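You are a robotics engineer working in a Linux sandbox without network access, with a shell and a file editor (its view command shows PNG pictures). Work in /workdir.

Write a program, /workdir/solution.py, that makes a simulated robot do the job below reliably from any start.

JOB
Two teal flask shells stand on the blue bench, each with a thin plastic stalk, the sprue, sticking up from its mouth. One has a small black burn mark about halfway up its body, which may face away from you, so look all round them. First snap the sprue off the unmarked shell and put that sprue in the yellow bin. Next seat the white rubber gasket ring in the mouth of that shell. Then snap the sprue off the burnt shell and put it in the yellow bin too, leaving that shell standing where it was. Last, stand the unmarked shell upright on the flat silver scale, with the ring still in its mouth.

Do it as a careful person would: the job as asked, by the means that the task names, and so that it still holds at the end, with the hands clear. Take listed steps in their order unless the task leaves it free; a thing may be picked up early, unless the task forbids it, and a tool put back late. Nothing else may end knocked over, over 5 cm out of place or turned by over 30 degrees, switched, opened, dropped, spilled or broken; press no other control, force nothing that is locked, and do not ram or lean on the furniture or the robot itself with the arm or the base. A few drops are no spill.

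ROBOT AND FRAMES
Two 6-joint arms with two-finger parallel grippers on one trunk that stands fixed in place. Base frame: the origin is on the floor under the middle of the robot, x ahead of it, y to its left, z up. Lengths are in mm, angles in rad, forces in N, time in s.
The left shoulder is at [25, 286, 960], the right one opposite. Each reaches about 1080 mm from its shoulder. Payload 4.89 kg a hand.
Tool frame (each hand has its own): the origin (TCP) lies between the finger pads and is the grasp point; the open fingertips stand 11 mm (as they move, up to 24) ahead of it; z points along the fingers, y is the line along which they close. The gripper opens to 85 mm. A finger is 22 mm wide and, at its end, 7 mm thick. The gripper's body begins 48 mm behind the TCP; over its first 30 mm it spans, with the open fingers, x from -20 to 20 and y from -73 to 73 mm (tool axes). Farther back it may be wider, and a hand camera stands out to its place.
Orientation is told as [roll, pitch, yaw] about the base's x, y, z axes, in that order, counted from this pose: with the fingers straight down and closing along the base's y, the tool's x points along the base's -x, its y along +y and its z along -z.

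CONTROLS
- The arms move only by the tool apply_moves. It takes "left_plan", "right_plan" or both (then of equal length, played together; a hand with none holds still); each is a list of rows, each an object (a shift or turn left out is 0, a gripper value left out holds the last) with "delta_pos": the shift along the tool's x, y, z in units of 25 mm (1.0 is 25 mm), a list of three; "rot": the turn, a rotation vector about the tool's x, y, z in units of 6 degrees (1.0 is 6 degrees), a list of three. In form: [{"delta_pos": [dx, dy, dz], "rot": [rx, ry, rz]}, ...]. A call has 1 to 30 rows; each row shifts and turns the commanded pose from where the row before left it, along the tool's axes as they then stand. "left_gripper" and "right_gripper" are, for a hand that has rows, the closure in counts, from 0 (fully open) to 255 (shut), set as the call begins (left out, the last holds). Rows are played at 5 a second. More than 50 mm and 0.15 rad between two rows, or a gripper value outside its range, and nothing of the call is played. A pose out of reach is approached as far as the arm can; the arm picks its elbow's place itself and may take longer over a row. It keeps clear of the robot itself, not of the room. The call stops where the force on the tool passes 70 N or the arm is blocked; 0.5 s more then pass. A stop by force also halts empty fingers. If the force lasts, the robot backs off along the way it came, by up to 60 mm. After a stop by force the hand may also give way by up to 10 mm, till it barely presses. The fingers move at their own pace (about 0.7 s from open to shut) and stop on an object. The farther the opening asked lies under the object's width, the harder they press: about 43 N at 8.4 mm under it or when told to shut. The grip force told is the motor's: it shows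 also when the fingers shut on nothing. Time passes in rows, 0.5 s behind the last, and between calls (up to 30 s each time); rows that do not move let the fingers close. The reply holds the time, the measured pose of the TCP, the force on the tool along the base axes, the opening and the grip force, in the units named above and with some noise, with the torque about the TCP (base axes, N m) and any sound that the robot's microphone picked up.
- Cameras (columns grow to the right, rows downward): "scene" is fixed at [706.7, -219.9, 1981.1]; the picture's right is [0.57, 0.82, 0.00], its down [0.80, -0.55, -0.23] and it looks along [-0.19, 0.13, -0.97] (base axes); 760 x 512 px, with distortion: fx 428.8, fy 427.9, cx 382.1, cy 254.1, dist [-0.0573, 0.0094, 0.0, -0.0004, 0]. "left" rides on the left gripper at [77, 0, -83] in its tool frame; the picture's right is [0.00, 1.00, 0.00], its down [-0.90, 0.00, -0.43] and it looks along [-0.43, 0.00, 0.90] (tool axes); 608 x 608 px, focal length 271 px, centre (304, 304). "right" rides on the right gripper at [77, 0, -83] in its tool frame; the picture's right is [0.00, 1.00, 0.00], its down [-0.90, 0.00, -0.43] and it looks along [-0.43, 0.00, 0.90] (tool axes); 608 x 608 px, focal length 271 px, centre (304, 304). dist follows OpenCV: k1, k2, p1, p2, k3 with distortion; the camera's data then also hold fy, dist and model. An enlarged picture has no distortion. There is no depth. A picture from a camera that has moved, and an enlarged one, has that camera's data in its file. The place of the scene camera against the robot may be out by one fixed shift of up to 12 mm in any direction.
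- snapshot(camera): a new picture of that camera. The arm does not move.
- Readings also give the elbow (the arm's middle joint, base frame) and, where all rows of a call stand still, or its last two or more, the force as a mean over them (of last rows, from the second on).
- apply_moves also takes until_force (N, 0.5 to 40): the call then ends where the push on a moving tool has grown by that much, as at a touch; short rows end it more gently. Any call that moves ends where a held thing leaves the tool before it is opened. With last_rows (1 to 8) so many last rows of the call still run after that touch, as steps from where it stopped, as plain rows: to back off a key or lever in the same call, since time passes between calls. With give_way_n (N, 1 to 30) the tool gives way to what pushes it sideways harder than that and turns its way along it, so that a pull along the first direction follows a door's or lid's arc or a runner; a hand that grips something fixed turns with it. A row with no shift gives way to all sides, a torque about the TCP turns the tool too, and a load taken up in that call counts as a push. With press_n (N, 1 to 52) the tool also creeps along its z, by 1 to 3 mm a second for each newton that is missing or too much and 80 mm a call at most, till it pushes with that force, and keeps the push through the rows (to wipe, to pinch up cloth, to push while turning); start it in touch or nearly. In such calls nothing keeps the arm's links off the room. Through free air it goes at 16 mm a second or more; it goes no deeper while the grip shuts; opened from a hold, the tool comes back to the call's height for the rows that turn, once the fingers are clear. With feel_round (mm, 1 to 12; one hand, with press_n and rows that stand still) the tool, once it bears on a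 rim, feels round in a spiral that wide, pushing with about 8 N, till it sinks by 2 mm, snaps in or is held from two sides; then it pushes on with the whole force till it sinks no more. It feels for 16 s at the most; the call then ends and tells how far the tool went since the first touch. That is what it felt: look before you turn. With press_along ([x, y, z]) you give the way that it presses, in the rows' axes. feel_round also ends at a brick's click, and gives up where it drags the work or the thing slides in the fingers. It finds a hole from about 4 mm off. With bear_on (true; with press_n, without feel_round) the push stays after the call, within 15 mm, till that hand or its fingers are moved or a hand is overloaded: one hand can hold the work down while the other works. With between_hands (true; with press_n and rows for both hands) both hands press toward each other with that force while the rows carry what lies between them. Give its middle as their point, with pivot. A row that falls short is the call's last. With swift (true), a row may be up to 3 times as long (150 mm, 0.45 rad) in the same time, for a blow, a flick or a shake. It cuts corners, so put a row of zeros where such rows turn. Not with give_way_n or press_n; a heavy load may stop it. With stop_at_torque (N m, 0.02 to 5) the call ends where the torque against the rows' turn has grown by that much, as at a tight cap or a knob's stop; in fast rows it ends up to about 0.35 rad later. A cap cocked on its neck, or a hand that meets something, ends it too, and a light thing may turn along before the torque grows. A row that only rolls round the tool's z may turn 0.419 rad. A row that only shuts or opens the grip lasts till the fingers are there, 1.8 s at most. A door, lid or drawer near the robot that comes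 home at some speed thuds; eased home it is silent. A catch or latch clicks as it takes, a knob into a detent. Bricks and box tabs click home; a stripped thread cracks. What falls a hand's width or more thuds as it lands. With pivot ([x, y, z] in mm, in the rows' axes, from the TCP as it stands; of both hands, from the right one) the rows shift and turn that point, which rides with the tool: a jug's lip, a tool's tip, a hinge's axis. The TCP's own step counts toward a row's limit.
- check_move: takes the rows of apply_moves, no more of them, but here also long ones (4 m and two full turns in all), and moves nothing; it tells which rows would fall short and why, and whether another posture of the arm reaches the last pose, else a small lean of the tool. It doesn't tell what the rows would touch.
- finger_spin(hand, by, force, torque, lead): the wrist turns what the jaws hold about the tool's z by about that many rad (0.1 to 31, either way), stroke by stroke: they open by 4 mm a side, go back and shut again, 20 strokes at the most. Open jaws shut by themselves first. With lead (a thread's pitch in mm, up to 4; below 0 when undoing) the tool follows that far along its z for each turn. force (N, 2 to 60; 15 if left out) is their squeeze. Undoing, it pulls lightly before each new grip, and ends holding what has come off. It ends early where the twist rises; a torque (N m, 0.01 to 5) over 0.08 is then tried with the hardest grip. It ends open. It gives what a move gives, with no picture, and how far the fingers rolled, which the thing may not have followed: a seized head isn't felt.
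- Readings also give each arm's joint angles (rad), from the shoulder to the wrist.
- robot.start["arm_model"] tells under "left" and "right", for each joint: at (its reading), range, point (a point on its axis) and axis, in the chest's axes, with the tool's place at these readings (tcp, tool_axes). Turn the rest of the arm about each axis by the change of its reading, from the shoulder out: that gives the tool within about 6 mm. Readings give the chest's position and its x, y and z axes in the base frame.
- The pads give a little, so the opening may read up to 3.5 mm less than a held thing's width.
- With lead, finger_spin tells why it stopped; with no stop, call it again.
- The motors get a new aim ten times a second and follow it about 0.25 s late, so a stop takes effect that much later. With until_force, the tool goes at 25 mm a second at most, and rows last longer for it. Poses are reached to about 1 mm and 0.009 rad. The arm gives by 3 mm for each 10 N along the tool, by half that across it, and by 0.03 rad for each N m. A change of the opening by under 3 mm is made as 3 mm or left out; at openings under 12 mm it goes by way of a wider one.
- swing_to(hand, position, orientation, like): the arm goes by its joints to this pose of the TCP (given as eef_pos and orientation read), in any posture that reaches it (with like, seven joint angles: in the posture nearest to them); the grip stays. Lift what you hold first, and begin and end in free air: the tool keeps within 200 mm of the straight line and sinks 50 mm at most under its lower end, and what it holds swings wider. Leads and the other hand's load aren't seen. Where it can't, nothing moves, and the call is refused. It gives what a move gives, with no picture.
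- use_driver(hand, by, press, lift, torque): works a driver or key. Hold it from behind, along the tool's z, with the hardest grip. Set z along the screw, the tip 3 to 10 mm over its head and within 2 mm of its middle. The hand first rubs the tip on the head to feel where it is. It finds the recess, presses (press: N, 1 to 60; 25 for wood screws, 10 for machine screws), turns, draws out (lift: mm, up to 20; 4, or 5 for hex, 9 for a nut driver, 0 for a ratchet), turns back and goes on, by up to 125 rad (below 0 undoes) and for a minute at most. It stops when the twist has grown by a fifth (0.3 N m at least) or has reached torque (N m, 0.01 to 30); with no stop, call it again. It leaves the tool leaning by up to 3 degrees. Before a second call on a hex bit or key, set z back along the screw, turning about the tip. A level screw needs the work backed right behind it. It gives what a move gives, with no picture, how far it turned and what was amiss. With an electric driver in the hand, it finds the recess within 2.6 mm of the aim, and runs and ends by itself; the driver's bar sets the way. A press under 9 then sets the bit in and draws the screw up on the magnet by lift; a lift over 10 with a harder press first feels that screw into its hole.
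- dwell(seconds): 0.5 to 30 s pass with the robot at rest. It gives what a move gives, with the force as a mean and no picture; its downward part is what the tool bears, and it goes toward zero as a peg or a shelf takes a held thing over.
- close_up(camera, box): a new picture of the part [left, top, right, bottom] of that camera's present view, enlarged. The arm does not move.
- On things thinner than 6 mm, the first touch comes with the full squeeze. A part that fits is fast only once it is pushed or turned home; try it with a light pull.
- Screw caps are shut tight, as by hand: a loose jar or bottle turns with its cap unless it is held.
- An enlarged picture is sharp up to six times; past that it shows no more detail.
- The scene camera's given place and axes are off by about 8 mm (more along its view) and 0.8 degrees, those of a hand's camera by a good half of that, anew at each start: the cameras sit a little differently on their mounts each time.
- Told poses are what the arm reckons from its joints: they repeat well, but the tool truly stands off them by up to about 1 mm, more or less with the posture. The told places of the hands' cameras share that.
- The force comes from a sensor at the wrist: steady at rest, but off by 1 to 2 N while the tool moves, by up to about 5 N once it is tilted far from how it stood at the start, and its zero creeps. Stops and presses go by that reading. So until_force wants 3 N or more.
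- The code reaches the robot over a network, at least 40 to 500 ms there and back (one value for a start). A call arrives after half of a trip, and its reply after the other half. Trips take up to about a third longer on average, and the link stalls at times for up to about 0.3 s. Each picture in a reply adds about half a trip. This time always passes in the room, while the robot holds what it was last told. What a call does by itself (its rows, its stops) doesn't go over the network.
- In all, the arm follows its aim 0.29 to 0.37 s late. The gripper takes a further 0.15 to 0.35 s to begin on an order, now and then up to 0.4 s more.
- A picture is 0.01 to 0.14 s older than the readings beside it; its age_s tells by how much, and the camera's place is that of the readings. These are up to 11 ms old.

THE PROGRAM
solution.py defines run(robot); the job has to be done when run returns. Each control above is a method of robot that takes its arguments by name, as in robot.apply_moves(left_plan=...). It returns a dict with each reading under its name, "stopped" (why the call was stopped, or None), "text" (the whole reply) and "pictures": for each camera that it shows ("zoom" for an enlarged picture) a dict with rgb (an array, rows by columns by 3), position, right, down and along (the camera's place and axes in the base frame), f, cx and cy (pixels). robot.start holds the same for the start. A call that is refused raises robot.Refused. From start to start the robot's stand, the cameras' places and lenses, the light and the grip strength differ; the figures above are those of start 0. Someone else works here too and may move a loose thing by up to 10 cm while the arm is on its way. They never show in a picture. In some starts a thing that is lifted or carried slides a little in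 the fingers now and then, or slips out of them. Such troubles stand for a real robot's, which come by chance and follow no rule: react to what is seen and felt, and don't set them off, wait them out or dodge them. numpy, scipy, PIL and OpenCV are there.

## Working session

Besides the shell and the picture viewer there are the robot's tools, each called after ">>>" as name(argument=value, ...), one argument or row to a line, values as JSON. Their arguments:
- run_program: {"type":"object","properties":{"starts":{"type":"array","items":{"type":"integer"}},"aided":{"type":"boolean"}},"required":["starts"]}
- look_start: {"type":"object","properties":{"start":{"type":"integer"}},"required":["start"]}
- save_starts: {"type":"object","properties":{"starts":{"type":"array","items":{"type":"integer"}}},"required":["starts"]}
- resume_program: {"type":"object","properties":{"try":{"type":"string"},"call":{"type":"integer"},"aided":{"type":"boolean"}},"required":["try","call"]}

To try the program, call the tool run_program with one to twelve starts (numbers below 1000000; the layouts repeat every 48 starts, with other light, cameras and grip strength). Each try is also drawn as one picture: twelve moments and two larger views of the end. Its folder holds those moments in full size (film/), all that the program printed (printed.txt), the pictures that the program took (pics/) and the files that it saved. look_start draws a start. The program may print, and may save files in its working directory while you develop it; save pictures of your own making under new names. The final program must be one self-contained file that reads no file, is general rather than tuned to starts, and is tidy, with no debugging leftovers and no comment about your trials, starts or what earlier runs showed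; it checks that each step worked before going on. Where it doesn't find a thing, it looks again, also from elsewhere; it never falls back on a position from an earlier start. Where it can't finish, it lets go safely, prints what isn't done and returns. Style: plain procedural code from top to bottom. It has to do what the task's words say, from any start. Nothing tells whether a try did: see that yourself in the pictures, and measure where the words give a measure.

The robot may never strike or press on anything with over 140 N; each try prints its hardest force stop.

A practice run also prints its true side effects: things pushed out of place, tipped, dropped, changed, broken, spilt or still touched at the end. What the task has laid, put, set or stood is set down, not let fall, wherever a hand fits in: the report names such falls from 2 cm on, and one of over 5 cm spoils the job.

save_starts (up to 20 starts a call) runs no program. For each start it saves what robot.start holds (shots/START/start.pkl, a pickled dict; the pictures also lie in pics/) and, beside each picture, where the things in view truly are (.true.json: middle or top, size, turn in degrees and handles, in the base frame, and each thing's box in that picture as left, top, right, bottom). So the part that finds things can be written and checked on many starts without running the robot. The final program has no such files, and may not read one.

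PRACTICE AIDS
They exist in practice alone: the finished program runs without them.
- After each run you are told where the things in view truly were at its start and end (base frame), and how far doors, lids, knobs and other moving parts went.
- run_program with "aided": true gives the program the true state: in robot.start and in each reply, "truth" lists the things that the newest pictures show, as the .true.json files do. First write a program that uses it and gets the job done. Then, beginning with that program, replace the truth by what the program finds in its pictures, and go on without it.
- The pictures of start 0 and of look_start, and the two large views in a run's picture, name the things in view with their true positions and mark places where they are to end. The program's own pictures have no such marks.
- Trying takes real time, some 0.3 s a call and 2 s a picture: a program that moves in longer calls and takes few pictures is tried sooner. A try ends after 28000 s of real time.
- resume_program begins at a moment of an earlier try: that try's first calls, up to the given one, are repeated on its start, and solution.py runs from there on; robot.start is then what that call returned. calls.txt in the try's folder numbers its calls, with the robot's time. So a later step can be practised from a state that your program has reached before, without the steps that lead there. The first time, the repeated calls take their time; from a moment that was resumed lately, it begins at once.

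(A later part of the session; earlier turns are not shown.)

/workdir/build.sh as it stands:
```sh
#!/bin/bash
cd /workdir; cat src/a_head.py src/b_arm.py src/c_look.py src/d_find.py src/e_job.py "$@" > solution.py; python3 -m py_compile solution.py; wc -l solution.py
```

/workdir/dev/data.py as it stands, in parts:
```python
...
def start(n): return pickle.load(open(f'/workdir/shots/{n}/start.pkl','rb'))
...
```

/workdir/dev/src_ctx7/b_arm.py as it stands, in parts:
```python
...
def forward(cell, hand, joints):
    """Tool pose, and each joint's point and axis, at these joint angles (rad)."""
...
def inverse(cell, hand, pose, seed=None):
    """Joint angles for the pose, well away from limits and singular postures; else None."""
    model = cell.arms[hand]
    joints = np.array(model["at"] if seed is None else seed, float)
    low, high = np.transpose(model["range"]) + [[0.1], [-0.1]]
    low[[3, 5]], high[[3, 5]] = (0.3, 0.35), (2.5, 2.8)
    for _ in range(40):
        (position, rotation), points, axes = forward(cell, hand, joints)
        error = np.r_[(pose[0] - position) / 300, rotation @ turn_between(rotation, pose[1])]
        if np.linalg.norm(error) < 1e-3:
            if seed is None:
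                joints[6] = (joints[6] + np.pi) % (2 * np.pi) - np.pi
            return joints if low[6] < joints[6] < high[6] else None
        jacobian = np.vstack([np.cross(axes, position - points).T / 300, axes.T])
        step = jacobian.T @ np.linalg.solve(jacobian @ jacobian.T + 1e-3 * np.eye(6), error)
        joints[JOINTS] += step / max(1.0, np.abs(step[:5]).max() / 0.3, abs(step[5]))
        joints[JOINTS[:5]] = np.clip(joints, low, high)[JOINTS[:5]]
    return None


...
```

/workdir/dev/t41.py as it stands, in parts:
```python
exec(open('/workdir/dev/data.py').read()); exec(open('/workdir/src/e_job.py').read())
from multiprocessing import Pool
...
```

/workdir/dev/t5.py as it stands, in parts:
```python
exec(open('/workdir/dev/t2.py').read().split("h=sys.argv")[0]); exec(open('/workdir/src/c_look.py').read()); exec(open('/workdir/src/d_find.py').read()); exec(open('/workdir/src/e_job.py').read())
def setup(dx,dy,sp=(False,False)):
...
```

```bash
cd /workdir && sed -n 900,1360p solution.py
```

```text
    """Come down astride the stalk and grip it; tells whether it is held."""
    move(cell, hand, shifted(grip, 30 * UP), opening=30)
    settle(cell, hand, shifted(grip, 30 * UP))
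    if move(cell, hand, grip, step=15, until_force=6)[1]:
        return False
    set_jaws(cell, hand, 0)
    return abs(opening_of(cell, hand) - STALK_WIDTH) < 3


def break_off(cell, hand, foot):
    """Pull and bend the gripped stalk till it snaps, and lift it; tells whether it came along."""
    grip = cell.commanded[hand]
    axis = np.cross(UP, grip[1][:, 1])
    for count in range(1, 9):
        pull = shifted(swung(grip, foot, axis, 0.8 * min(count, 3)), 2 * count * UP)
        text, stopped = move(cell, hand, pull, rest=2, in_touch=True)
        if stopped or "pop" in text:
            break
    _, stopped = move(cell, hand, shifted(grip, 45 * UP), step=15, until_force=10)
    return not stopped and opening_of(cell, hand) > 3


def snap_sprue(cell, hand, shell):
    """One try, with the other hand steadying the shell by its handle.

    Returns where the sprue's foot is in the tool's frame, or None if the hand has no sprue.
    """
    holder, foot = other_hand(hand), None
    grip = stalk_pose(cell, hand, shell)
    travel(cell, hand, shifted(grip, 70 * UP), opening=70)
    if not stays_put(cell, hand, shell):
        return None
    hold = (above(shell.xy, HANDLE_H) - HANDLE_R * heading(shell.spout),
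            attitude(shell.spout, 22, shell.spout))
    travel(cell, holder, backed(hold, 70), opening=55)
    if stays_put(cell, hand, shell) and take_handle(cell, holder, hold):
        xy = measure_mouth(cell, hand, shell.xy, 0).xy
        grip, shell.xy = shifted(grip, np.r_[xy - shell.xy, 0]), xy
        if take_stalk(cell, hand, grip) and break_off(cell, hand, above(xy, SPRUE_FOOT_H)):
            foot = (above(xy, SPRUE_FOOT_H) - grip[0]) @ grip[1]
            cell.release[hand], shell.has_sprue = 22, False
        else:
            set_jaws(cell, hand, 30, in_touch=True)
            move(cell, hand, shifted(grip, 70 * UP), step=20)
    set_jaws(cell, holder, 55)
    move(cell, holder, backed(hold, 70), step=25)
    park(cell, holder)
    return foot


def bin_pose(cell, hand, foot):
    """A pose that has the sprue's foot on the floor of the bin and the hand clear of its walls."""
    length, width, options = heading(cell.bin.yaw), heading(cell.bin.yaw - 90), []
    for along, across, yaw, toward in itertools.product(
            (-30, 0, 30), (-25, -10, 10, 25), (-105, -75, 75, 105), (-150, -30, 30, 150)):
        rotation = attitude(cell.bin.yaw + yaw, 22, cell.bin.yaw + toward)
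        position = above(cell.bin.xy, 4) + along * length + across * width - rotation @ foot
        if abs((position - above(cell.bin.xy, 0)) @ width) < 55:
            options.append(((position, rotation), 0.1 * abs(across) + 0.03 * abs(along)))
    pose = best_pose(cell, hand, options, 130, 15)
    if pose is None:
        raise CannotFinish("the hand cannot reach into the bin")
    return pose


def lay_in_bin(cell, hand, foot):
    """Lower the held sprue till it bears on the floor of the bin, and leave it there."""
    for _ in range(TRIES):
        pose = bin_pose(cell, hand, foot)
        travel(cell, hand, shifted(pose, 140 * UP), step=30)
        seen = spot_bins(take_picture(cell, hand), around(cell.bin.xy, 260))
        if seen and apart(seen[0].xy, cell.bin.xy) < 20:
            break
        last = cell.bin.xy
        find_bin(cell, hand)
        if apart(last, cell.bin.xy) < 8:
            travel(cell, hand, shifted(pose, 140 * UP), step=30)
            break
    else:
        raise CannotFinish("the bin does not stay in its place")
    lower = [shifted(pose, -depth * UP) for depth in range(5, 60, 5)]
    lowest = [pose, *itertools.takewhile(lambda low: clearance(cell, hand, [low], 22) > 2, lower)][-1]
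    with suppress(Dropped):
        move(cell, hand, shifted(pose, 35 * UP), step=25)
        touch_down(cell, hand, lowest, 3)
        let_go(cell, hand)
    move(cell, hand, shifted(pose, 140 * UP), step=25)


def in_bin(cell, xy):
    local = (above(xy, 0) - above(cell.bin.xy, 0)) @ turn(UP, cell.bin.yaw)
    return np.all(np.abs(local[:2]) < np.array(BIN_SIZE) / 2)


def behind_shell(cell, picture, xy):
    """Whether a shell hides this place on the bench from the camera."""
    sight = np.linspace(picture["position"], above(xy, 0), 100)
    return any(shell_distance(shell, sight).min() < 0 for shell in cell.shells)


def fallen_stalk_pose(cell, sprue):
    """A hand that can pinch the stalk of a sprue that lies on the bench, and its pose."""
    options = []
    for flip, lean, toward in itertools.product((0, 180), (0, 15, 30), range(0, 360, 30)):
        rotation = attitude(sprue.yaw + flip, lean, sprue.yaw + toward)
        options.append((backed((above(sprue.xy, 0), rotation), 24), lean / 5 + 40 * abs(rotation[2, 1])))
    for hand in HANDS:
        park(cell, other_hand(hand))
        pose = best_pose(cell, hand, options, HOVER, HALF_OPEN, enough=15)
        if pose is not None:
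            return hand, pose
    raise CannotFinish("the fallen sprue is out of reach")


def recover_sprue(cell):
    """One try at bringing a sprue that has fallen on the bench to the bin."""
    def spot(picture, area):
        return [sprue for sprue in spot_sprues(picture, area)
                if not in_bin(cell, sprue.xy) and not behind_shell(cell, picture, sprue.xy)]

    sprue = find(cell, hand_for(cell.dropped_at), "fallen sprue", spot, HIGH_EYE, cell.dropped_at)
    hand, grip = fallen_stalk_pose(cell, sprue)
    cell.dropped_at = sprue.xy
    travel(cell, hand, shifted(grip, HOVER * UP), opening=HALF_OPEN)
    for near in spot_sprues(take_picture(cell, hand), around(sprue.xy, 55))[:1]:
        grip = shifted(grip, np.r_[near.xy - sprue.xy, 0])
    move(cell, hand, shifted(grip, 30 * UP), opening=16)
    settle(cell, hand, shifted(grip, 30 * UP))
    touch_down(cell, hand, shifted(grip, -4 * UP), 4)
    set_jaws(cell, hand, 0, in_touch=True)
    move(cell, hand, shifted(grip, 50 * UP), step=15)
    if opening_of(cell, hand) > 3:
        cell.release[hand] = 22
        lay_in_bin(cell, hand, np.array([0.0, 0.0, 62.0]))


def look_in_bin(cell, hand):
    """Find the bin; returns what lies on its floor."""
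    find_bin(cell, hand)
    return litter(take_picture(cell, hand, bin_floor(cell.bin)), cell.bin)


def trim(cell, shell):
    """Snap the shell's sprue off and put it in the bin."""
    hand, cell.dropped_at = hand_for(heading(shell.spout)), shell.xy
    before = look_in_bin(cell, hand)
    for _ in range(TRIES + 2):
        with suppress(Dropped):
            if not shell.has_sprue:
                recover_sprue(cell)
            elif (foot := snap_sprue(cell, hand, shell)) is not None:
                lay_in_bin(cell, hand, foot)
        if not shell.has_sprue and new_litter(before, look_in_bin(cell, hand)) > 220:
            return
        shell.has_sprue = across_bore(locate_shell(cell, hand, shell)) is not None
    raise CannotFinish("a sprue could not be brought to the bin")


# ---------------------------------------------------------------- the gasket ring

def upright_pose(cell, hand, position, yaws, opening):
    """Fingers straight down at the position, turned to whichever of the yaws suits best; or None."""
    poses = [(position, attitude(yaw)) for yaw in yaws]
    return best_pose(cell, hand, [(pose, roll_to(cell, hand, pose)) for pose in poses], 40, opening, enough=15)


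def mouth_pose(cell, hand, xy, height, yaw):
    """Fingers straight down at a place in the mouth, with the TCP this high over the seat."""
    pose = upright_pose(cell, hand, above(xy, SEAT_H + height), [yaw, yaw + 180], RING_SPREAD)
    if pose is None:
        raise CannotFinish("the hand cannot stand upright over the mouth")
    return pose


def take_ring(cell, hand, grip, openings):
    """Come down with the first opening, go through the others to hold the ring, and lift it."""
    top = shifted(grip, 35 * UP)
    travel(cell, hand, top, rise=30, opening=openings[0])
    settle(cell, hand, top)
    move(cell, hand, grip, step=10, rest=1, until_force=6)
    if tool_pose(cell, hand)[0][2] - grip[0][2] < 3:
        for opening in openings[1:]:
            set_jaws(cell, hand, opening, in_touch=True)
        cell.release[hand] = 22
    move(cell, hand, top, step=10)


def put_ring_down(cell, hand):
    """Leave the ring at its place; shut fingers pressed on the bench shed one that clings."""
    pose = upright_pose(cell, hand, above(cell.ring_place, RING_GRIP_H), RING_YAWS, RING_SPREAD)
    if pose is None:
        raise CannotFinish("there is no room to put the ring down")
    travel(cell, hand, shifted(pose, 35 * UP), rise=30, step=25)
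    if hand in cell.release:
        touch_down(cell, hand, pose, 5)
        let_go(cell, hand)
    set_jaws(cell, hand, 0)
    move(cell, hand, shifted(pose, -4 * UP), step=3, rest=2, until_force=12)
    set_jaws(cell, hand, 16)
    move(cell, hand, shifted(pose, 35 * UP), step=10)


def roomy_place(cell, hand, near):
    """The nearest place on the bench where the hand can stand upright with room to spare."""
    places = level_grid(around(near, 200), RING_GRIP_H, 25).reshape(-1, 3)
    for place in sorted(places[places[:, 0] > BENCH_FRONT + 70], key=lambda place: apart(place, near)):
        if all(upright_pose(cell, hand, edge, RING_YAWS, FULL_OPEN) for edge in circle(place, RING_OUT_R, 4)):
            return place[:2]
    raise CannotFinish("there is no room to put the ring down")


def wall_pose(cell, hand, xy):
    """A grip on the wall of a ring that lies on the bench, with the hand leaning out of the way of things."""
    options = []
    for lean, toward, side, flip in itertools.product((0, 15, 30, 45), range(0, 360, 30), (90, -90), (0, 180)):
        tips = above(xy, 1 + 11 * np.sin(np.radians(lean))) + (RING_IN_R + 3) * heading(toward + side)
        options.append((backed((tips, attitude(toward + flip, lean, toward)), tip_reach(0)), 0.3 * lean))
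    pose = best_pose(cell, hand, options, 65, 24, enough=15)
    if pose is None:
        raise CannotFinish("the ring lies where the hand cannot reach it")
    return pose


def pick_up_ring(cell, hand):
    """One try at taking the ring from the bench, on fingers spread inside it.

    From a tight place it is only pinched by its wall, to be put down elsewhere.
    """
    seen = find(cell, hand, "ring", spot_rings, HIGH_EYE, cell.ring_place).xy
    grip = upright_pose(cell, hand, above(seen, RING_GRIP_H), RING_YAWS, RING_SPREAD)
    if grip is None:
        cell.ring_place = roomy_place(cell, hand, seen if cell.ring_place is None else cell.ring_place)
        take_ring(cell, hand, wall_pose(cell, hand, seen), (24, 4))
        return
    cell.ring_place = seen
    travel(cell, hand, shifted(grip, HOVER * UP), rise=30)
    for ring in spot_rings(take_picture(cell, hand), around(seen, 55))[:1]:
        zoom = take_picture(cell, hand, circle(above(ring.xy, 0), 70))
        xy, _, _ = edge_circle(zoom, -whiteness(zoom), above(ring.xy, RING_H - 2), 28.5, 36)
        if apart(xy, seen) < 15:
            take_ring(cell, hand, (above(xy, RING_GRIP_H), grip[1]), (18, 32, RING_SPREAD))


def holds_ring(cell, hand):
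    return hand in cell.release and ring_on_fingers(take_picture(cell, hand), tool_pose(cell, hand))


def lay_ring(cell, hand, shell):
    """Push the ring down the mouth on fingers that reach on into the bore, so that it cannot tip in."""
    locate_shell(cell, hand, shell)
    pose = mouth_pose(cell, hand, shell.xy, DEEP_H, shell.spout - 90)
    top = shifted(pose, (60 - DEEP_H) * UP)
    travel(cell, hand, top, step=25)
    settle(cell, hand, top)
    if holds_ring(cell, hand):
        move(cell, hand, shifted(top, -13 * UP), step=8)
        move(cell, hand, pose, step=2, rest=2, until_force=15, in_touch=True)
        if tool_pose(cell, hand)[0][2] < pose[0][2] + 15:
            del cell.release[hand]
            for opening in (RING_SPREAD - 3, RING_SPREAD - 6, 22):
                set_jaws(cell, hand, opening, in_touch=True)
        move(cell, hand, top, step=10)


def press_ring(cell, hand, shell):
    """Press the ring home all round, two opposite places at a time, a little deeper each time."""
    opening = 44
    for angle, height in ((90, 4), (0, 1), (90, -1), (45, -1), (135, -1), (0, -1)):
        top = mouth_pose(cell, hand, shell.xy, 45, shell.spout - angle)
        go_unhindered(cell, hand, by_joints(cell, hand, cell.commanded[hand], top), opening)
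        settle(cell, hand, top)
        down = above(shell.xy, SEAT_H + RING_H + height + tip_reach(opening)), top[1]
        move(cell, hand, down, step=4, rest=2, in_touch=True, until_force=30)
        move(cell, hand, top, step=15)


def is_seated(mouth):
    """A seated ring is squeezed smaller by its seat, is true to the bore, and nowhere bulges out."""
    fit = gasket_fit(mouth)
    return (fit.cover > 0.8 and mouth.radius < BORE_R - 0.6 and fit.radius < RING_OUT_R - 0.3
            and max(fit.misfit, fit.bulge) < 0.9 and apart(fit.xy, mouth.xy) < 1)


def seat_gasket(cell, shell):
    """Lay the ring in the shell's mouth and press it home.

    One that lies askew is pinched by its high side and taken out; a sunken one is lifted from inside.
    """
    hand, laid, pressed, pinched = hand_for(shell.xy), False, False, False
    for _ in range(4 * TRIES):
        axis = shell.xy
        mouth = locate_shell(cell, hand, shell)
        if pressed and is_seated(mouth):
            return
        fit = gasket_fit(mouth)
        in_mouth = fit.cover > 0.15 or across_bore(mouth) is not None
        if in_mouth and apart(axis, mouth.xy) < 20 and not is_seated(mouth):
            shell.xy, mouth.seat = axis, above(axis, SEAT_H)
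        arc = across_bore(mouth)
        pressed = arc is None and fit.cover > 0.7 and fit.radius > BORE_R + 2.1 and apart(shell.xy, mouth.xy) < 4
        pinched = arc is not None and not pinched
        with suppress(Dropped):
            if pressed:
                press_ring(cell, hand, shell)
            elif pinched:
                wall, bearing = far_side(arc)
                take_ring(cell, hand, mouth_pose(cell, hand, wall, PINCH_H, bearing + 90), (44, 20, 4))
            elif in_mouth:
                slope = angle_of(mouth.xy - shell.xy) if arc is None else far_side(arc)[1]
                take_ring(cell, hand, mouth_pose(cell, hand, shell.xy, RING_GRIP_H, slope), (18, 32, 44))
            else:
                if laid:
                    put_ring_down(cell, hand)
                pick_up_ring(cell, hand)
                if laid := holds_ring(cell, hand):
                    lay_ring(cell, hand, shell)
            if hand in cell.release:
                put_ring_down(cell, hand)
                laid = False
    raise CannotFinish("the ring could not be seated")


# ---------------------------------------------------------------- onto the scale

def carried(pose, shell, xy, angle, height):
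    """Where a hand that grips the shell is, once the shell is at xy, turned, with its base this high."""
    return shifted(swung(pose, above(shell.xy, 0), UP, angle), np.r_[xy - shell.xy, height - shell.base])


def shell_route(cell, hand, shell, goal):
    """Places along the shortest way with one bend that keeps the shell clear of tall things."""
    def route(via):
        return np.vstack([np.linspace(shell.xy, via, 10), np.linspace(via, goal, 10)[1:]])

    def cost(via):
        balls = [np.array([[*above(xy, CARRY_H + BODY_R), BODY_R]]) for xy in route(via)]
        squeeze = sum(max(40 - gap(cell, hand, ball), 0) ** 2 for ball in balls)
        return apart(shell.xy, via) + apart(via, goal) + squeeze / 4 + apart(via, middle) / 20

    middle = (shell.xy + goal) / 2
    vias = level_grid(around(middle, 25 * (apart(shell.xy, goal) // 45)), 0, 25)[..., :2].reshape(-1, 2)
    return route(min(vias, key=cost))


def plan_carry(cell, hand, shell, goal):
    """A grip on the shell's collar, and the hand's poses from there to over the goal."""
    shells, best, best_score = cell.shells, None, 0.0
    cell.shells = [other for other in shells if other is not shell]
    route = shell_route(cell, hand, shell, goal)
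    for lean, skew, angle in itertools.product((25, 35, 45), (-15, 0, 15), range(-60, 61, 15)):
        cost, toward = abs(angle) / 10 + 0.4 * (lean - 25), shell.spout + skew
        if 40 - cost <= best_score:
            continue
        grip = above(shell.xy, shell.base + 353), attitude(toward + 180, lean, toward)
        way = [carried(grip, shell, xy, share * angle, CARRY_H)
               for xy, share in zip(route, np.linspace(0, 1, len(route)))]
        room = clearance(cell, hand, [shifted(grip, 60 * UP), grip, *way[::2], shifted(way[-1], 55 * UP)])
        if min(room, 40) - cost > best_score:
            best, best_score = (grip, way, angle), min(room, 40) - cost
    cell.shells = shells
    if best is None:
        raise CannotFinish("there is no way to carry the shell to the scale")
    return best


def take_collar(cell, hand, grip):
    """Grip the collar, closing in small steps since a jolt would unseat the ring; tells if it is held."""
    if move(cell, hand, grip, step=15, until_force=6)[1]:
        return False
    settle(cell, hand, grip)
    for opening in (80, 76, 74, 72, 69, 66, 0):
        set_jaws(cell, hand, opening, in_touch=True)
    return abs(opening_of(cell, hand) - 2 * COLLAR_R) < 4


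def carry_shell(cell, hand, shell, goal, base):
    """One try at carrying the shell just clear of the bench, and setting it down on a base this high.

    Tells whether the shell slipped out of the hand.
    """
    grip, way, angle = plan_carry(cell, hand, shell, goal)
    travel(cell, hand, shifted(grip, 60 * UP), opening=FULL_OPEN)
    slipped = False
    if stays_put(cell, hand, shell) and take_collar(cell, hand, grip):
        cell.release[hand] = FULL_OPEN
        try:
            poses = [cell.commanded[hand]]
            for pose in way:
                poses += straight(poses[-1], pose, 20)
            go_unhindered(cell, hand, poses[1:])
            settle(cell, hand, way[-1])
            if not touch_down(cell, hand, shifted(way[-1], (base - CARRY_H - 10) * UP), 4):
                raise CannotFinish("the shell found nothing to stand on")
            let_go(cell, hand)
            shell.spout += angle
        except Dropped:
            slipped = True
        shell.xy = tool_pose(cell, hand)[0][:2]
    set_jaws(cell, hand, FULL_OPEN)
    move(cell, hand, shifted(cell.commanded[hand], 60 * UP), step=15)
    return slipped


def stand_on_scale(cell, shell):
    """Stand the shell in the middle of the scale; a ring that is loose, or was jolted, is seated anew first."""
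    hand, home, reseatings, jolted = other_hand(hand_for(heading(shell.spout))), shell.xy, 3, False
    scale = find(cell, hand, "scale", spot_scales, SCALE_EYE, guess=spot_plates)
    for _ in range(4 * TRIES):
        shell.base = SCALE_H if apart(shell.xy, scale.xy) < SCALE_SIZE[1] / 2 else 0.0
        seated = is_seated(locate_shell(cell, hand, shell))
        if reseatings and (jolted or not seated) and apart(shell.xy, home) < 100:
            with suppress(CannotFinish):
                seat_gasket(cell, shell)
            reseatings, jolted = reseatings - 1, False
        elif reseatings and not seated:
            jolted = carry_shell(cell, hand, shell, home, 0.0)
        elif apart(shell.xy, scale.xy) > 9:
            jolted = carry_shell(cell, hand, shell, scale.xy, SCALE_H)
        elif seated:
            return
        else:
            raise CannotFinish("the ring has come loose")
    raise CannotFinish("the shell could not be stood on the scale")


# ---------------------------------------------------------------- the job

def clear_hands(cell):
    """Set down whatever is still held, and draw both hands back."""
    for hand in HANDS:
        try:
            if hand in cell.release:
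                position, rotation = cell.commanded[hand]
                touch_down(cell, hand, (above(position, 24), rotation), 4)
                let_go(cell, hand)
            elif hand not in cell.parked:
                set_jaws(cell, hand, max(opening_of(cell, hand), HALF_OPEN))
            park(cell, hand)
        except (CannotFinish, Dropped, cell.robot.Refused):
            print(f"The {hand} hand could not be drawn back.")


def run(robot):
    cell = new_cell(robot)
    to_do = ["the unmarked shell's sprue is not in the bin", "the ring is not seated",
             "the burnt shell's sprue is not in the bin", "the unmarked shell is not on the scale"]
    try:
        unmarked, burnt = survey(cell)
        trim(cell, unmarked)
        to_do.pop(0)
        seat_gasket(cell, unmarked)
        to_do.pop(0)
        trim(cell, burnt)
        to_do.pop(0)
        stand_on_scale(cell, unmarked)
        print("The job is done.")
    except (CannotFinish, Dropped, robot.Refused) as trouble:
        print(f"Stopped because {trouble}: {'; '.join(to_do)}.")
    clear_hands(cell)
```

```bash
cd /workdir && python3 - <<'E'
import re
for f in ["src/a_head.py","src/b_arm.py","src/c_look.py","src/d_find.py","src/e_job.py"]:
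    s=open(f).read()
    print(f, repr(s[:12]), repr(s[-30:]))
E
python3 - <<'E'
import ast,re
src=open('/workdir/solution.py').read()
t=ast.parse(src)
names=[]
for n in t.body:
    if isinstance(n,(ast.FunctionDef,ast.ClassDef)): names.append(n.name)
    elif isinstance(n,ast.Assign):
        for tg in n.targets:
            names+= [x.id for x in ast.walk(tg) if isinstance(x,ast.Name)]
    elif isinstance(n,(ast.Import,ast.ImportFrom)):
        names+=[(a.asname or a.name) for a in n.names]
for nm in names:
    if len(re.findall(r'\b'+nm+r'\b',src))<2: print("unused",nm)
for n in ast.walk(t):
    if isinstance(n,ast.FunctionDef):
        st={x.id for x in ast.walk(n) if isinstance(x,ast.Name) and isinstance(x.ctx,ast.Store)}|{a.arg for a in n.args.args}
        ld={x.id for x in ast.walk(n) if isinstance(x,ast.Name) and isinstance(x.ctx,ast.Load)}
        for s in st-ld-{'_'}: print(n.name,"unused local",s)
print([m.start() for m in re.finditer(r'\n\n\n\n',src)])
E
```

```text
src/a_head.py '"""Trim two ' '(opening / FULL_OPEN) ** 2.6\n\n'
src/b_arm.py '\n# ---------' 'nd in HANDS}\n    return cell\n\n'
src/c_look.py '\n\n# --------' 'p.multiply.outer(radius, rim)\n'
src/d_find.py '\n\n# --------' 'y_marks(picture, plate) > 60]\n'
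src/e_job.py '\n\n# --------' 'do)}.")\n    clear_hands(cell)\n'
arm_balls unused local axes
[17238]
```

```bash
cd /workdir && python3 - <<'E'
s=open("src/b_arm.py").read()
s=s.rstrip("\n")+"\n"
s=s.replace("(position, rotation), points, axes = forward(cell, hand, joints)\n    elbow","(position, rotation), points, _ = forward(cell, hand, joints)\n    elbow")
open("src/b_arm.py","w").write(s)
E
./build.sh; grep -c '' solution.py; python3 -c "
import re;s=open('solution.py').read();print(re.findall(r'\n\n\n\n',s))"; grep -n "points, _ = forward" solution.py; md5sum solution.py; cp solution.py dev/final_a.py
```

```text
1357 solution.py
1357
[]
165:    (position, rotation), points, _ = forward(cell, hand, joints)
5f395fbba927c93aa224a1d06067b046  solution.py
```

>>> run_program(
  starts=[400,401,402,403,404,405,406,407,408,409,410,411],
)

```text
start 400: the program ran to its end; ended at 400 s after 217 calls; force stops 0; side effects: none; picture: runs/073_start400/film.png
truly, at the start (base frame, mm): untrimmed flask shell middle [585.0, 176.0, 903.0], turned -90.0 degrees; sprue middle [585.0, 200.0, 1102.0], turned -90.0 degrees; sample bin middle [580.0, -50.0, 782.0], turned 0.0 degrees; gasket ring middle [650.0, 400.0, 723.0]; shell top [585.0, 200.0, 1067.0], turned -90.0 degrees; flask shell with a black burn mark middle [585.0, -324.0, 903.0], turned -90.0 degrees; sprue middle [585.0, -300.0, 1102.0], turned -90.0 degrees; bench scale middle [840.0, -190.0, 729.0], turned -90.0 degrees
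truly, at the end (base frame, mm): untrimmed flask shell middle [838.0, -215.0, 921.0], turned -90.0 degrees; sprue middle [560.0, -71.0, 727.0], turned -172.0 degrees; sample bin middle [580.0, -50.0, 782.0], turned 0.0 degrees; gasket ring middle [838.0, -191.0, 1089.0]; shell top [838.0, -191.0, 1085.0], turned -90.0 degrees; flask shell with a black burn mark middle [585.0, -325.0, 903.0], turned -90.0 degrees; sprue middle [549.0, -20.0, 727.0], turned 115.0 degrees; bench scale middle [840.0, -190.0, 729.0], turned -90.0 degrees
truly, parts that move: power switch of the foil press turns from 0 (shut) to 90 (open) degrees: 90 at the start, 90 to 90 on the way, 90 at the end; air valve of the foil press turns from 90 (shut) to 0 (open) degrees: 0 at the start, 0 to 0 on the way, 0 at the end; stamp button of the foil press slides from 0 (shut) to 6 (open) mm: -0 at the start, -0 to -0 on the way, -0 at the end; dwell switch of the foil press turns from 0 (shut) to 90 (open) degrees: 0 at the start, 0 to 0 on the way, 0 at the end; stop button of the foil press slides from 0 (shut) to 6 (open) mm: -0 at the start, -0 to -0 on the way, -0 at the end; bench scale tare button slides from 0 (shut) to 2 (open) mm: -0 at the start, -0 to -0 on the way, -0 at the end; heat switch of the foil press turns from 0 (shut) to 90 (open) degrees: 90 at the start, 90 to 90 on the way, 90 at the end
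The job is done.

start 401: the program ran to its end; ended at 445 s after 225 calls; force stops 0; side effects: none; picture: runs/073_start401/film.png
truly, at the start (base frame, mm): untrimmed flask shell middle [635.0, 176.0, 903.0], turned -90.0 degrees; sprue middle [635.0, 200.0, 1102.0], turned -90.0 degrees; sample bin middle [630.0, -50.0, 782.0], turned 0.0 degrees; gasket ring middle [700.0, 400.0, 723.0]; shell top [635.0, 200.0, 1067.0], turned -90.0 degrees; flask shell with a black burn mark middle [635.0, -324.0, 903.0], turned -90.0 degrees; sprue middle [635.0, -300.0, 1102.0], turned -90.0 degrees; bench scale middle [890.0, -190.0, 729.0], turned -90.0 degrees
truly, at the end (base frame, mm): untrimmed flask shell middle [890.0, -218.0, 921.0], turned -90.0 degrees; sprue middle [597.0, -71.0, 727.0], turned 175.0 degrees; sample bin middle [630.0, -50.0, 782.0], turned 0.0 degrees; gasket ring middle [890.0, -194.0, 1088.0]; shell top [890.0, -194.0, 1085.0], turned -90.0 degrees; flask shell with a black burn mark middle [635.0, -325.0, 903.0], turned -90.0 degrees; sprue middle [611.0, -33.0, 733.0], turned 116.0 degrees; bench scale middle [890.0, -190.0, 729.0], turned -90.0 degrees
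truly, parts that move: power switch of the foil press turns from 0 (shut) to 90 (open) degrees: 90 at the start, 90 to 90 on the way, 90 at the end; air valve of the foil press turns from 90 (shut) to 0 (open) degrees: 0 at the start, 0 to 0 on the way, 0 at the end; bench scale tare button slides from 0 (shut) to 2 (open) mm: -0 at the start, -0 to -0 on the way, -0 at the end; stamp button of the foil press slides from 0 (shut) to 6 (open) mm: -0 at the start, -0 to -0 on the way, -0 at the end; dwell switch of the foil press turns from 0 (shut) to 90 (open) degrees: 0 at the start, 0 to 0 on the way, 0 at the end; stop button of the foil press slides from 0 (shut) to 6 (open) mm: -0 at the start, -0 to -0 on the way, -0 at the end; heat switch of the foil press turns from 0 (shut) to 90 (open) degrees: 90 at the start, 90 to 90 on the way, 90 at the end
The job is done.

start 402: the program ran to its end; ended at 468 s after 221 calls; force stops 0; side effects: none; picture: runs/073_start402/film.png
truly, at the start (base frame, mm): untrimmed flask shell middle [635.0, 226.0, 903.0], turned -90.0 degrees; sprue middle [635.0, 250.0, 1102.0], turned -90.0 degrees; sample bin middle [630.0, 0.0, 782.0], turned 0.0 degrees; gasket ring middle [700.0, 450.0, 723.0]; shell top [635.0, 250.0, 1067.0], turned -90.0 degrees; flask shell with a black burn mark middle [635.0, -274.0, 903.0], turned -90.0 degrees; sprue middle [635.0, -250.0, 1102.0], turned -90.0 degrees; bench scale middle [890.0, -140.0, 729.0], turned -90.0 degrees
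truly, at the end (base frame, mm): untrimmed flask shell middle [881.0, -160.0, 921.0], turned -105.0 degrees; sprue middle [595.0, -16.0, 727.0], turned 176.0 degrees; sample bin middle [630.0, 0.0, 782.0], turned 0.0 degrees; gasket ring middle [887.0, -137.0, 1088.0]; shell top [887.0, -137.0, 1085.0], turned -105.0 degrees; flask shell with a black burn mark middle [636.0, -273.0, 903.0], turned -90.0 degrees; sprue middle [609.0, 7.0, 733.0], turned 156.0 degrees; bench scale middle [890.0, -140.0, 729.0], turned -90.0 degrees
truly, parts that move: power switch of the foil press turns from 0 (shut) to 90 (open) degrees: 90 at the start, 90 to 90 on the way, 90 at the end; stamp button of the foil press slides from 0 (shut) to 6 (open) mm: -0 at the start, -0 to -0 on the way, -0 at the end; dwell switch of the foil press turns from 0 (shut) to 90 (open) degrees: 0 at the start, 0 to 0 on the way, 0 at the end; stop button of the foil press slides from 0 (shut) to 6 (open) mm: -0 at the start, -0 to -0 on the way, -0 at the end; bench scale tare button slides from 0 (shut) to 2 (open) mm: -0 at the start, -0 to -0 on the way, -0 at the end; heat switch of the foil press turns from 0 (shut) to 90 (open) degrees: 90 at the start, 90 to 90 on the way, 90 at the end; air valve of the foil press turns from 90 (shut) to 0 (open) degrees: 0 at the start, 0 to 0 on the way, 0 at the end
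The job is done.

start 403: the program ran to its end; ended at 419 s after 215 calls; force stops 0; side effects: none; picture: runs/073_start403/film.png
truly, at the start (base frame, mm): untrimmed flask shell middle [635.0, 126.0, 903.0], turned -90.0 degrees; sprue middle [635.0, 150.0, 1102.0], turned -90.0 degrees; sample bin middle [630.0, -100.0, 782.0], turned 0.0 degrees; gasket ring middle [700.0, 350.0, 723.0]; shell top [635.0, 150.0, 1067.0], turned -90.0 degrees; flask shell with a black burn mark middle [635.0, -374.0, 903.0], turned -90.0 degrees; sprue middle [635.0, -350.0, 1102.0], turned -90.0 degrees; bench scale middle [890.0, -240.0, 729.0], turned -90.0 degrees
truly, at the end (base frame, mm): untrimmed flask shell middle [881.0, -263.0, 921.0], turned -105.0 degrees; sprue middle [597.0, -121.0, 727.0], turned 176.0 degrees; sample bin middle [630.0, -100.0, 782.0], turned 0.0 degrees; gasket ring middle [887.0, -240.0, 1089.0]; shell top [887.0, -240.0, 1085.0], turned -105.0 degrees; flask shell with a black burn mark middle [634.0, -374.0, 903.0], turned -90.0 degrees; sprue middle [603.0, -74.0, 727.0], turned 88.0 degrees; bench scale middle [890.0, -240.0, 729.0], turned -90.0 degrees
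truly, parts that move: power switch of the foil press turns from 0 (shut) to 90 (open) degrees: 90 at the start, 90 to 90 on the way, 90 at the end; air valve of the foil press turns from 90 (shut) to 0 (open) degrees: 0 at the start, 0 to 0 on the way, 0 at the end; bench scale tare button slides from 0 (shut) to 2 (open) mm: -0 at the start, -0 to -0 on the way, -0 at the end; stamp button of the foil press slides from 0 (shut) to 6 (open) mm: -0 at the start, -0 to -0 on the way, -0 at the end; dwell switch of the foil press turns from 0 (shut) to 90 (open) degrees: 0 at the start, 0 to 0 on the way, 0 at the end; stop button of the foil press slides from 0 (shut) to 6 (open) mm: -0 at the start, -0 to -0 on the way, -0 at the end; heat switch of the foil press turns from 0 (shut) to 90 (open) degrees: 90 at the start, 90 to 90 on the way, 90 at the end
The job is done.

start 404: the program ran to its end; ended at 396 s after 212 calls; force stops 0; side effects: none; picture: runs/073_start404/film.png
truly, at the start (base frame, mm): untrimmed flask shell middle [585.0, 126.0, 903.0], turned -90.0 degrees; sprue middle [585.0, 150.0, 1102.0], turned -90.0 degrees; sample bin middle [580.0, -100.0, 782.0], turned 0.0 degrees; gasket ring middle [650.0, 350.0, 723.0]; shell top [585.0, 150.0, 1067.0], turned -90.0 degrees; flask shell with a black burn mark middle [585.0, -374.0, 903.0], turned -90.0 degrees; sprue middle [585.0, -350.0, 1102.0], turned -90.0 degrees; bench scale middle [840.0, -240.0, 729.0], turned -90.0 degrees
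truly, at the end (base frame, mm): untrimmed flask shell middle [837.0, -264.0, 921.0], turned -90.0 degrees; sprue middle [560.0, -119.0, 727.0], turned -178.0 degrees; sample bin middle [580.0, -100.0, 782.0], turned 0.0 degrees; gasket ring middle [837.0, -239.0, 1089.0]; shell top [837.0, -239.0, 1085.0], turned -90.0 degrees; flask shell with a black burn mark middle [585.0, -374.0, 903.0], turned -90.0 degrees; sprue middle [562.0, -91.0, 734.0], turned 126.0 degrees; bench scale middle [840.0, -240.0, 729.0], turned -90.0 degrees
truly, parts that move: power switch of the foil press turns from 0 (shut) to 90 (open) degrees: 90 at the start, 90 to 90 on the way, 90 at the end; air valve of the foil press turns from 90 (shut) to 0 (open) degrees: 0 at the start, 0 to 0 on the way, 0 at the end; bench scale tare button slides from 0 (shut) to 2 (open) mm: -0 at the start, -0 to -0 on the way, -0 at the end; stamp button of the foil press slides from 0 (shut) to 6 (open) mm: -0 at the start, -0 to -0 on the way, -0 at the end; dwell switch of the foil press turns from 0 (shut) to 90 (open) degrees: 0 at the start, 0 to 0 on the way, 0 at the end; stop button of the foil press slides from 0 (shut) to 6 (open) mm: -0 at the start, -0 to -0 on the way, -0 at the end; heat switch of the foil press turns from 0 (shut) to 90 (open) degrees: 90 at the start, 90 to 90 on the way, 90 at the end
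The job is done.

start 405: the program ran to its end; ended at 399 s after 218 calls; force stops 0; side effects: none; picture: runs/073_start405/film.png
truly, at the start (base frame, mm): untrimmed flask shell middle [585.0, 176.0, 903.0], turned -90.0 degrees; sprue middle [585.0, 200.0, 1102.0], turned -90.0 degrees; sample bin middle [580.0, -50.0, 782.0], turned 0.0 degrees; gasket ring middle [650.0, 400.0, 723.0]; shell top [585.0, 200.0, 1067.0], turned -90.0 degrees; flask shell with a black burn mark middle [585.0, -324.0, 903.0], turned -90.0 degrees; sprue middle [585.0, -300.0, 1102.0], turned -90.0 degrees; bench scale middle [840.0, -190.0, 729.0], turned -90.0 degrees
truly, at the end (base frame, mm): untrimmed flask shell middle [837.0, -214.0, 921.0], turned -91.0 degrees; sprue middle [548.0, -68.0, 727.0], turned 174.0 degrees; sample bin middle [580.0, -50.0, 782.0], turned 0.0 degrees; gasket ring middle [838.0, -190.0, 1089.0]; shell top [837.0, -190.0, 1085.0], turned -91.0 degrees; flask shell with a black burn mark middle [584.0, -324.0, 903.0], turned -90.0 degrees; sprue middle [556.0, -48.0, 733.0], turned 110.0 degrees; bench scale middle [840.0, -190.0, 729.0], turned -90.0 degrees
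truly, parts that move: power switch of the foil press turns from 0 (shut) to 90 (open) degrees: 90 at the start, 90 to 90 on the way, 90 at the end; air valve of the foil press turns from 90 (shut) to 0 (open) degrees: 0 at the start, 0 to 0 on the way, 0 at the end; stamp button of the foil press slides from 0 (shut) to 6 (open) mm: -0 at the start, -0 to -0 on the way, -0 at the end; dwell switch of the foil press turns from 0 (shut) to 90 (open) degrees: 0 at the start, 0 to 0 on the way, 0 at the end; stop button of the foil press slides from 0 (shut) to 6 (open) mm: -0 at the start, -0 to -0 on the way, -0 at the end; bench scale tare button slides from 0 (shut) to 2 (open) mm: -0 at the start, -0 to -0 on the way, -0 at the end; heat switch of the foil press turns from 0 (shut) to 90 (open) degrees: 90 at the start, 90 to 90 on the way, 90 at the end
The job is done.

start 406: the program ran to its end; ended at 438 s after 215 calls; force stops 0; side effects: none; picture: runs/073_start406/film.png
truly, at the start (base frame, mm): untrimmed flask shell middle [635.0, 176.0, 903.0], turned -90.0 degrees; sprue middle [635.0, 200.0, 1102.0], turned -90.0 degrees; sample bin middle [630.0, -50.0, 782.0], turned 0.0 degrees; gasket ring middle [700.0, 400.0, 723.0]; shell top [635.0, 200.0, 1067.0], turned -90.0 degrees; flask shell with a black burn mark middle [635.0, -324.0, 903.0], turned -90.0 degrees; sprue middle [635.0, -300.0, 1102.0], turned -90.0 degrees; bench scale middle [890.0, -190.0, 729.0], turned -90.0 degrees
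truly, at the end (base frame, mm): untrimmed flask shell middle [894.0, -217.0, 921.0], turned -89.0 degrees; sprue middle [597.0, -71.0, 727.0], turned 173.0 degrees; sample bin middle [630.0, -50.0, 782.0], turned 0.0 degrees; gasket ring middle [894.0, -193.0, 1089.0]; shell top [894.0, -193.0, 1085.0], turned -89.0 degrees; flask shell with a black burn mark middle [635.0, -324.0, 903.0], turned -91.0 degrees; sprue middle [602.0, -46.0, 734.0], turned 117.0 degrees; bench scale middle [890.0, -190.0, 729.0], turned -90.0 degrees
truly, parts that move: power switch of the foil press turns from 0 (shut) to 90 (open) degrees: 90 at the start, 90 to 90 on the way, 90 at the end; air valve of the foil press turns from 90 (shut) to 0 (open) degrees: 0 at the start, 0 to 0 on the way, 0 at the end; bench scale tare button slides from 0 (shut) to 2 (open) mm: -0 at the start, -0 to -0 on the way, -0 at the end; stamp button of the foil press slides from 0 (shut) to 6 (open) mm: -0 at the start, -0 to -0 on the way, -0 at the end; dwell switch of the foil press turns from 0 (shut) to 90 (open) degrees: 0 at the start, 0 to 0 on the way, 0 at the end; stop button of the foil press slides from 0 (shut) to 6 (open) mm: -0 at the start, -0 to -0 on the way, -0 at the end; heat switch of the foil press turns from 0 (shut) to 90 (open) degrees: 90 at the start, 90 to 90 on the way, 90 at the end
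The job is done.

start 407: the program ran to its end; ended at 411 s after 220 calls; force stops 0; side effects: none; picture: runs/073_start407/film.png
truly, at the start (base frame, mm): untrimmed flask shell middle [635.0, 226.0, 903.0], turned -90.0 degrees; sprue middle [635.0, 250.0, 1102.0], turned -90.0 degrees; sample bin middle [630.0, 0.0, 782.0], turned 0.0 degrees; gasket ring middle [700.0, 450.0, 723.0]; shell top [635.0, 250.0, 1067.0], turned -90.0 degrees; flask shell with a black burn mark middle [635.0, -274.0, 903.0], turned -90.0 degrees; sprue middle [635.0, -250.0, 1102.0], turned -90.0 degrees; bench scale middle [890.0, -140.0, 729.0], turned -90.0 degrees
truly, at the end (base frame, mm): untrimmed flask shell middle [888.0, -161.0, 921.0], turned -105.0 degrees; sprue middle [605.0, -17.0, 727.0], turned 179.0 degrees; sample bin middle [630.0, 0.0, 782.0], turned 0.0 degrees; gasket ring middle [895.0, -138.0, 1089.0]; shell top [895.0, -138.0, 1085.0], turned -105.0 degrees; flask shell with a black burn mark middle [635.0, -275.0, 903.0], turned -91.0 degrees; sprue middle [617.0, 3.0, 732.0], turned 120.0 degrees; bench scale middle [890.0, -140.0, 729.0], turned -90.0 degrees
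truly, parts that move: power switch of the foil press turns from 0 (shut) to 90 (open) degrees: 90 at the start, 90 to 90 on the way, 90 at the end; air valve of the foil press turns from 90 (shut) to 0 (open) degrees: 0 at the start, 0 to 0 on the way, 0 at the end; bench scale tare button slides from 0 (shut) to 2 (open) mm: -0 at the start, -0 to -0 on the way, -0 at the end; stamp button of the foil press slides from 0 (shut) to 6 (open) mm: -0 at the start, -0 to -0 on the way, -0 at the end; dwell switch of the foil press turns from 0 (shut) to 90 (open) degrees: 0 at the start, 0 to 0 on the way, 0 at the end; stop button of the foil press slides from 0 (shut) to 6 (open) mm: -0 at the start, -0 to -0 on the way, -0 at the end; heat switch of the foil press turns from 0 (shut) to 90 (open) degrees: 90 at the start, 90 to 90 on the way, 90 at the end
The job is done.

start 408: the program ran to its end; ended at 457 s after 215 calls; force stops 0; side effects: none; picture: runs/073_start408/film.png
truly, at the start (base frame, mm): untrimmed flask shell middle [635.0, 126.0, 903.0], turned -90.0 degrees; sprue middle [635.0, 150.0, 1102.0], turned -90.0 degrees; sample bin middle [630.0, -100.0, 782.0], turned 0.0 degrees; gasket ring middle [700.0, 350.0, 723.0]; shell top [635.0, 150.0, 1067.0], turned -90.0 degrees; flask shell with a black burn mark middle [635.0, -374.0, 903.0], turned -90.0 degrees; sprue middle [635.0, -350.0, 1102.0], turned -90.0 degrees; bench scale middle [890.0, -240.0, 729.0], turned -90.0 degrees
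truly, at the end (base frame, mm): untrimmed flask shell middle [881.0, -262.0, 921.0], turned -108.0 degrees; sprue middle [598.0, -116.0, 727.0], turned 174.0 degrees; sample bin middle [630.0, -100.0, 782.0], turned 0.0 degrees; gasket ring middle [889.0, -239.0, 1089.0]; shell top [889.0, -239.0, 1085.0], turned -108.0 degrees; flask shell with a black burn mark middle [635.0, -374.0, 903.0], turned -89.0 degrees; sprue middle [610.0, -69.0, 727.0], turned 80.0 degrees; bench scale middle [890.0, -240.0, 729.0], turned -90.0 degrees
truly, parts that move: power switch of the foil press turns from 0 (shut) to 90 (open) degrees: 90 at the start, 90 to 90 on the way, 90 at the end; air valve of the foil press turns from 90 (shut) to 0 (open) degrees: 0 at the start, 0 to 0 on the way, 0 at the end; bench scale tare button slides from 0 (shut) to 2 (open) mm: -0 at the start, -0 to -0 on the way, -0 at the end; stamp button of the foil press slides from 0 (shut) to 6 (open) mm: -0 at the start, -0 to -0 on the way, -0 at the end; dwell switch of the foil press turns from 0 (shut) to 90 (open) degrees: 0 at the start, 0 to 0 on the way, 0 at the end; stop button of the foil press slides from 0 (shut) to 6 (open) mm: -0 at the start, -0 to -0 on the way, -0 at the end; heat switch of the foil press turns from 0 (shut) to 90 (open) degrees: 90 at the start, 90 to 90 on the way, 90 at the end
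The job is done.

start 409: the program ran to its end; ended at 516 s after 218 calls; force stops 0; side effects: none; picture: runs/073_start409/film.png
truly, at the start (base frame, mm): untrimmed flask shell middle [585.0, 126.0, 903.0], turned -90.0 degrees; sprue middle [585.0, 150.0, 1102.0], turned -90.0 degrees; sample bin middle [580.0, -100.0, 782.0], turned 0.0 degrees; gasket ring middle [650.0, 350.0, 723.0]; shell top [585.0, 150.0, 1067.0], turned -90.0 degrees; flask shell with a black burn mark middle [585.0, -374.0, 903.0], turned -90.0 degrees; sprue middle [585.0, -350.0, 1102.0], turned -90.0 degrees; bench scale middle [840.0, -240.0, 729.0], turned -90.0 degrees
truly, at the end (base frame, mm): untrimmed flask shell middle [836.0, -263.0, 921.0], turned -91.0 degrees; sprue middle [555.0, -119.0, 727.0], turned -179.0 degrees; sample bin middle [580.0, -100.0, 782.0], turned 0.0 degrees; gasket ring middle [836.0, -239.0, 1089.0]; shell top [836.0, -239.0, 1085.0], turned -91.0 degrees; flask shell with a black burn mark middle [584.0, -374.0, 903.0], turned -90.0 degrees; sprue middle [551.0, -87.0, 735.0], turned 115.0 degrees; bench scale middle [840.0, -240.0, 729.0], turned -90.0 degrees
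truly, parts that move: power switch of the foil press turns from 0 (shut) to 90 (open) degrees: 90 at the start, 90 to 90 on the way, 90 at the end; air valve of the foil press turns from 90 (shut) to 0 (open) degrees: 0 at the start, 0 to 0 on the way, 0 at the end; bench scale tare button slides from 0 (shut) to 2 (open) mm: -0 at the start, -0 to -0 on the way, -0 at the end; stamp button of the foil press slides from 0 (shut) to 6 (open) mm: -0 at the start, -0 to -0 on the way, -0 at the end; dwell switch of the foil press turns from 0 (shut) to 90 (open) degrees: 0 at the start, 0 to 0 on the way, 0 at the end; stop button of the foil press slides from 0 (shut) to 6 (open) mm: -0 at the start, -0 to -0 on the way, -0 at the end; heat switch of the foil press turns from 0 (shut) to 90 (open) degrees: 90 at the start, 90 to 90 on the way, 90 at the end
The job is done.

start 410: the program ran to its end; ended at 628 s after 338 calls; force stops 0; side effects: ring on the floor; picture: runs/073_start410/film.png
truly, at the start (base frame, mm): untrimmed flask shell middle [585.0, 176.0, 903.0], turned -90.0 degrees; sprue middle [585.0, 200.0, 1102.0], turned -90.0 degrees; sample bin middle [580.0, -50.0, 782.0], turned 0.0 degrees; gasket ring middle [650.0, 400.0, 723.0]; shell top [585.0, 200.0, 1067.0], turned -90.0 degrees; flask shell with a black burn mark middle [585.0, -324.0, 903.0], turned -90.0 degrees; sprue middle [585.0, -300.0, 1102.0], turned -90.0 degrees; bench scale middle [840.0, -190.0, 729.0], turned -90.0 degrees
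truly, at the end (base frame, mm): untrimmed flask shell middle [585.0, 176.0, 903.0], turned -91.0 degrees; sprue middle [552.0, -68.0, 727.0], turned 179.0 degrees; sample bin middle [580.0, -50.0, 782.0], turned 0.0 degrees; gasket ring middle [187.0, 322.0, 20.0]; shell top [585.0, 200.0, 1067.0], turned -91.0 degrees; flask shell with a black burn mark middle [585.0, -324.0, 903.0], turned -90.0 degrees; sprue middle [585.0, -300.0, 1102.0], turned -90.0 degrees; bench scale middle [840.0, -190.0, 729.0], turned -90.0 degrees
truly, parts that move: power switch of the foil press turns from 0 (shut) to 90 (open) degrees: 90 at the start, 90 to 90 on the way, 90 at the end; air valve of the foil press turns from 90 (shut) to 0 (open) degrees: 0 at the start, 0 to 0 on the way, 0 at the end; stamp button of the foil press slides from 0 (shut) to 6 (open) mm: -0 at the start, -0 to -0 on the way, -0 at the end; dwell switch of the foil press turns from 0 (shut) to 90 (open) degrees: 0 at the start, 0 to 0 on the way, 0 at the end; stop button of the foil press slides from 0 (shut) to 6 (open) mm: -0 at the start, -0 to -0 on the way, -0 at the end; bench scale tare button slides from 0 (shut) to 2 (open) mm: -0 at the start, -0 to -0 on the way, -0 at the end; heat switch of the foil press turns from 0 (shut) to 90 (open) degrees: 90 at the start, 90 to 90 on the way, 90 at the end; heated die of the foil press slides from 0 (shut) to 56 (open) mm: -0 at the start, -0 to -0 on the way, -0 at the end
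Stopped because the ring was not found: the ring is not seated; the burnt shell's sprue is not in the bin; the unmarked shell is not on the scale.

start 411: the program ran to its end; ended at 482 s after 261 calls; force stops 0; side effects: none; picture: runs/073_start411/film.png
truly, at the start (base frame, mm): untrimmed flask shell middle [635.0, 176.0, 903.0], turned -90.0 degrees; sprue middle [635.0, 200.0, 1102.0], turned -90.0 degrees; sample bin middle [630.0, -50.0, 782.0], turned 0.0 degrees; gasket ring middle [700.0, 400.0, 723.0]; shell top [635.0, 200.0, 1067.0], turned -90.0 degrees; flask shell with a black burn mark middle [635.0, -324.0, 903.0], turned -90.0 degrees; sprue middle [635.0, -300.0, 1102.0], turned -90.0 degrees; bench scale middle [890.0, -190.0, 729.0], turned -90.0 degrees
truly, at the end (base frame, mm): untrimmed flask shell middle [894.0, -214.0, 921.0], turned -90.0 degrees; sprue middle [606.0, -71.0, 727.0], turned -179.0 degrees; sample bin middle [630.0, -50.0, 782.0], turned 0.0 degrees; gasket ring middle [894.0, -190.0, 1088.0]; shell top [894.0, -190.0, 1085.0], turned -90.0 degrees; flask shell with a black burn mark middle [635.0, -324.0, 903.0], turned -90.0 degrees; sprue middle [617.0, -47.0, 732.0], turned 115.0 degrees; bench scale middle [890.0, -190.0, 729.0], turned -90.0 degrees
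truly, parts that move: power switch of the foil press turns from 0 (shut) to 90 (open) degrees: 90 at the start, 90 to 90 on the way, 90 at the end; air valve of the foil press turns from 90 (shut) to 0 (open) degrees: 0 at the start, 0 to 0 on the way, 0 at the end; bench scale tare button slides from 0 (shut) to 2 (open) mm: -0 at the start, -0 to -0 on the way, -0 at the end; stamp button of the foil press slides from 0 (shut) to 6 (open) mm: -0 at the start, -0 to -0 on the way, -0 at the end; dwell switch of the foil press turns from 0 (shut) to 90 (open) degrees: 0 at the start, 0 to 0 on the way, 0 at the end; stop button of the foil press slides from 0 (shut) to 6 (open) mm: -0 at the start, -0 to -0 on the way, -0 at the end; heat switch of the foil press turns from 0 (shut) to 90 (open) degrees: 90 at the start, 90 to 90 on the way, 90 at the end
The job is done.
```

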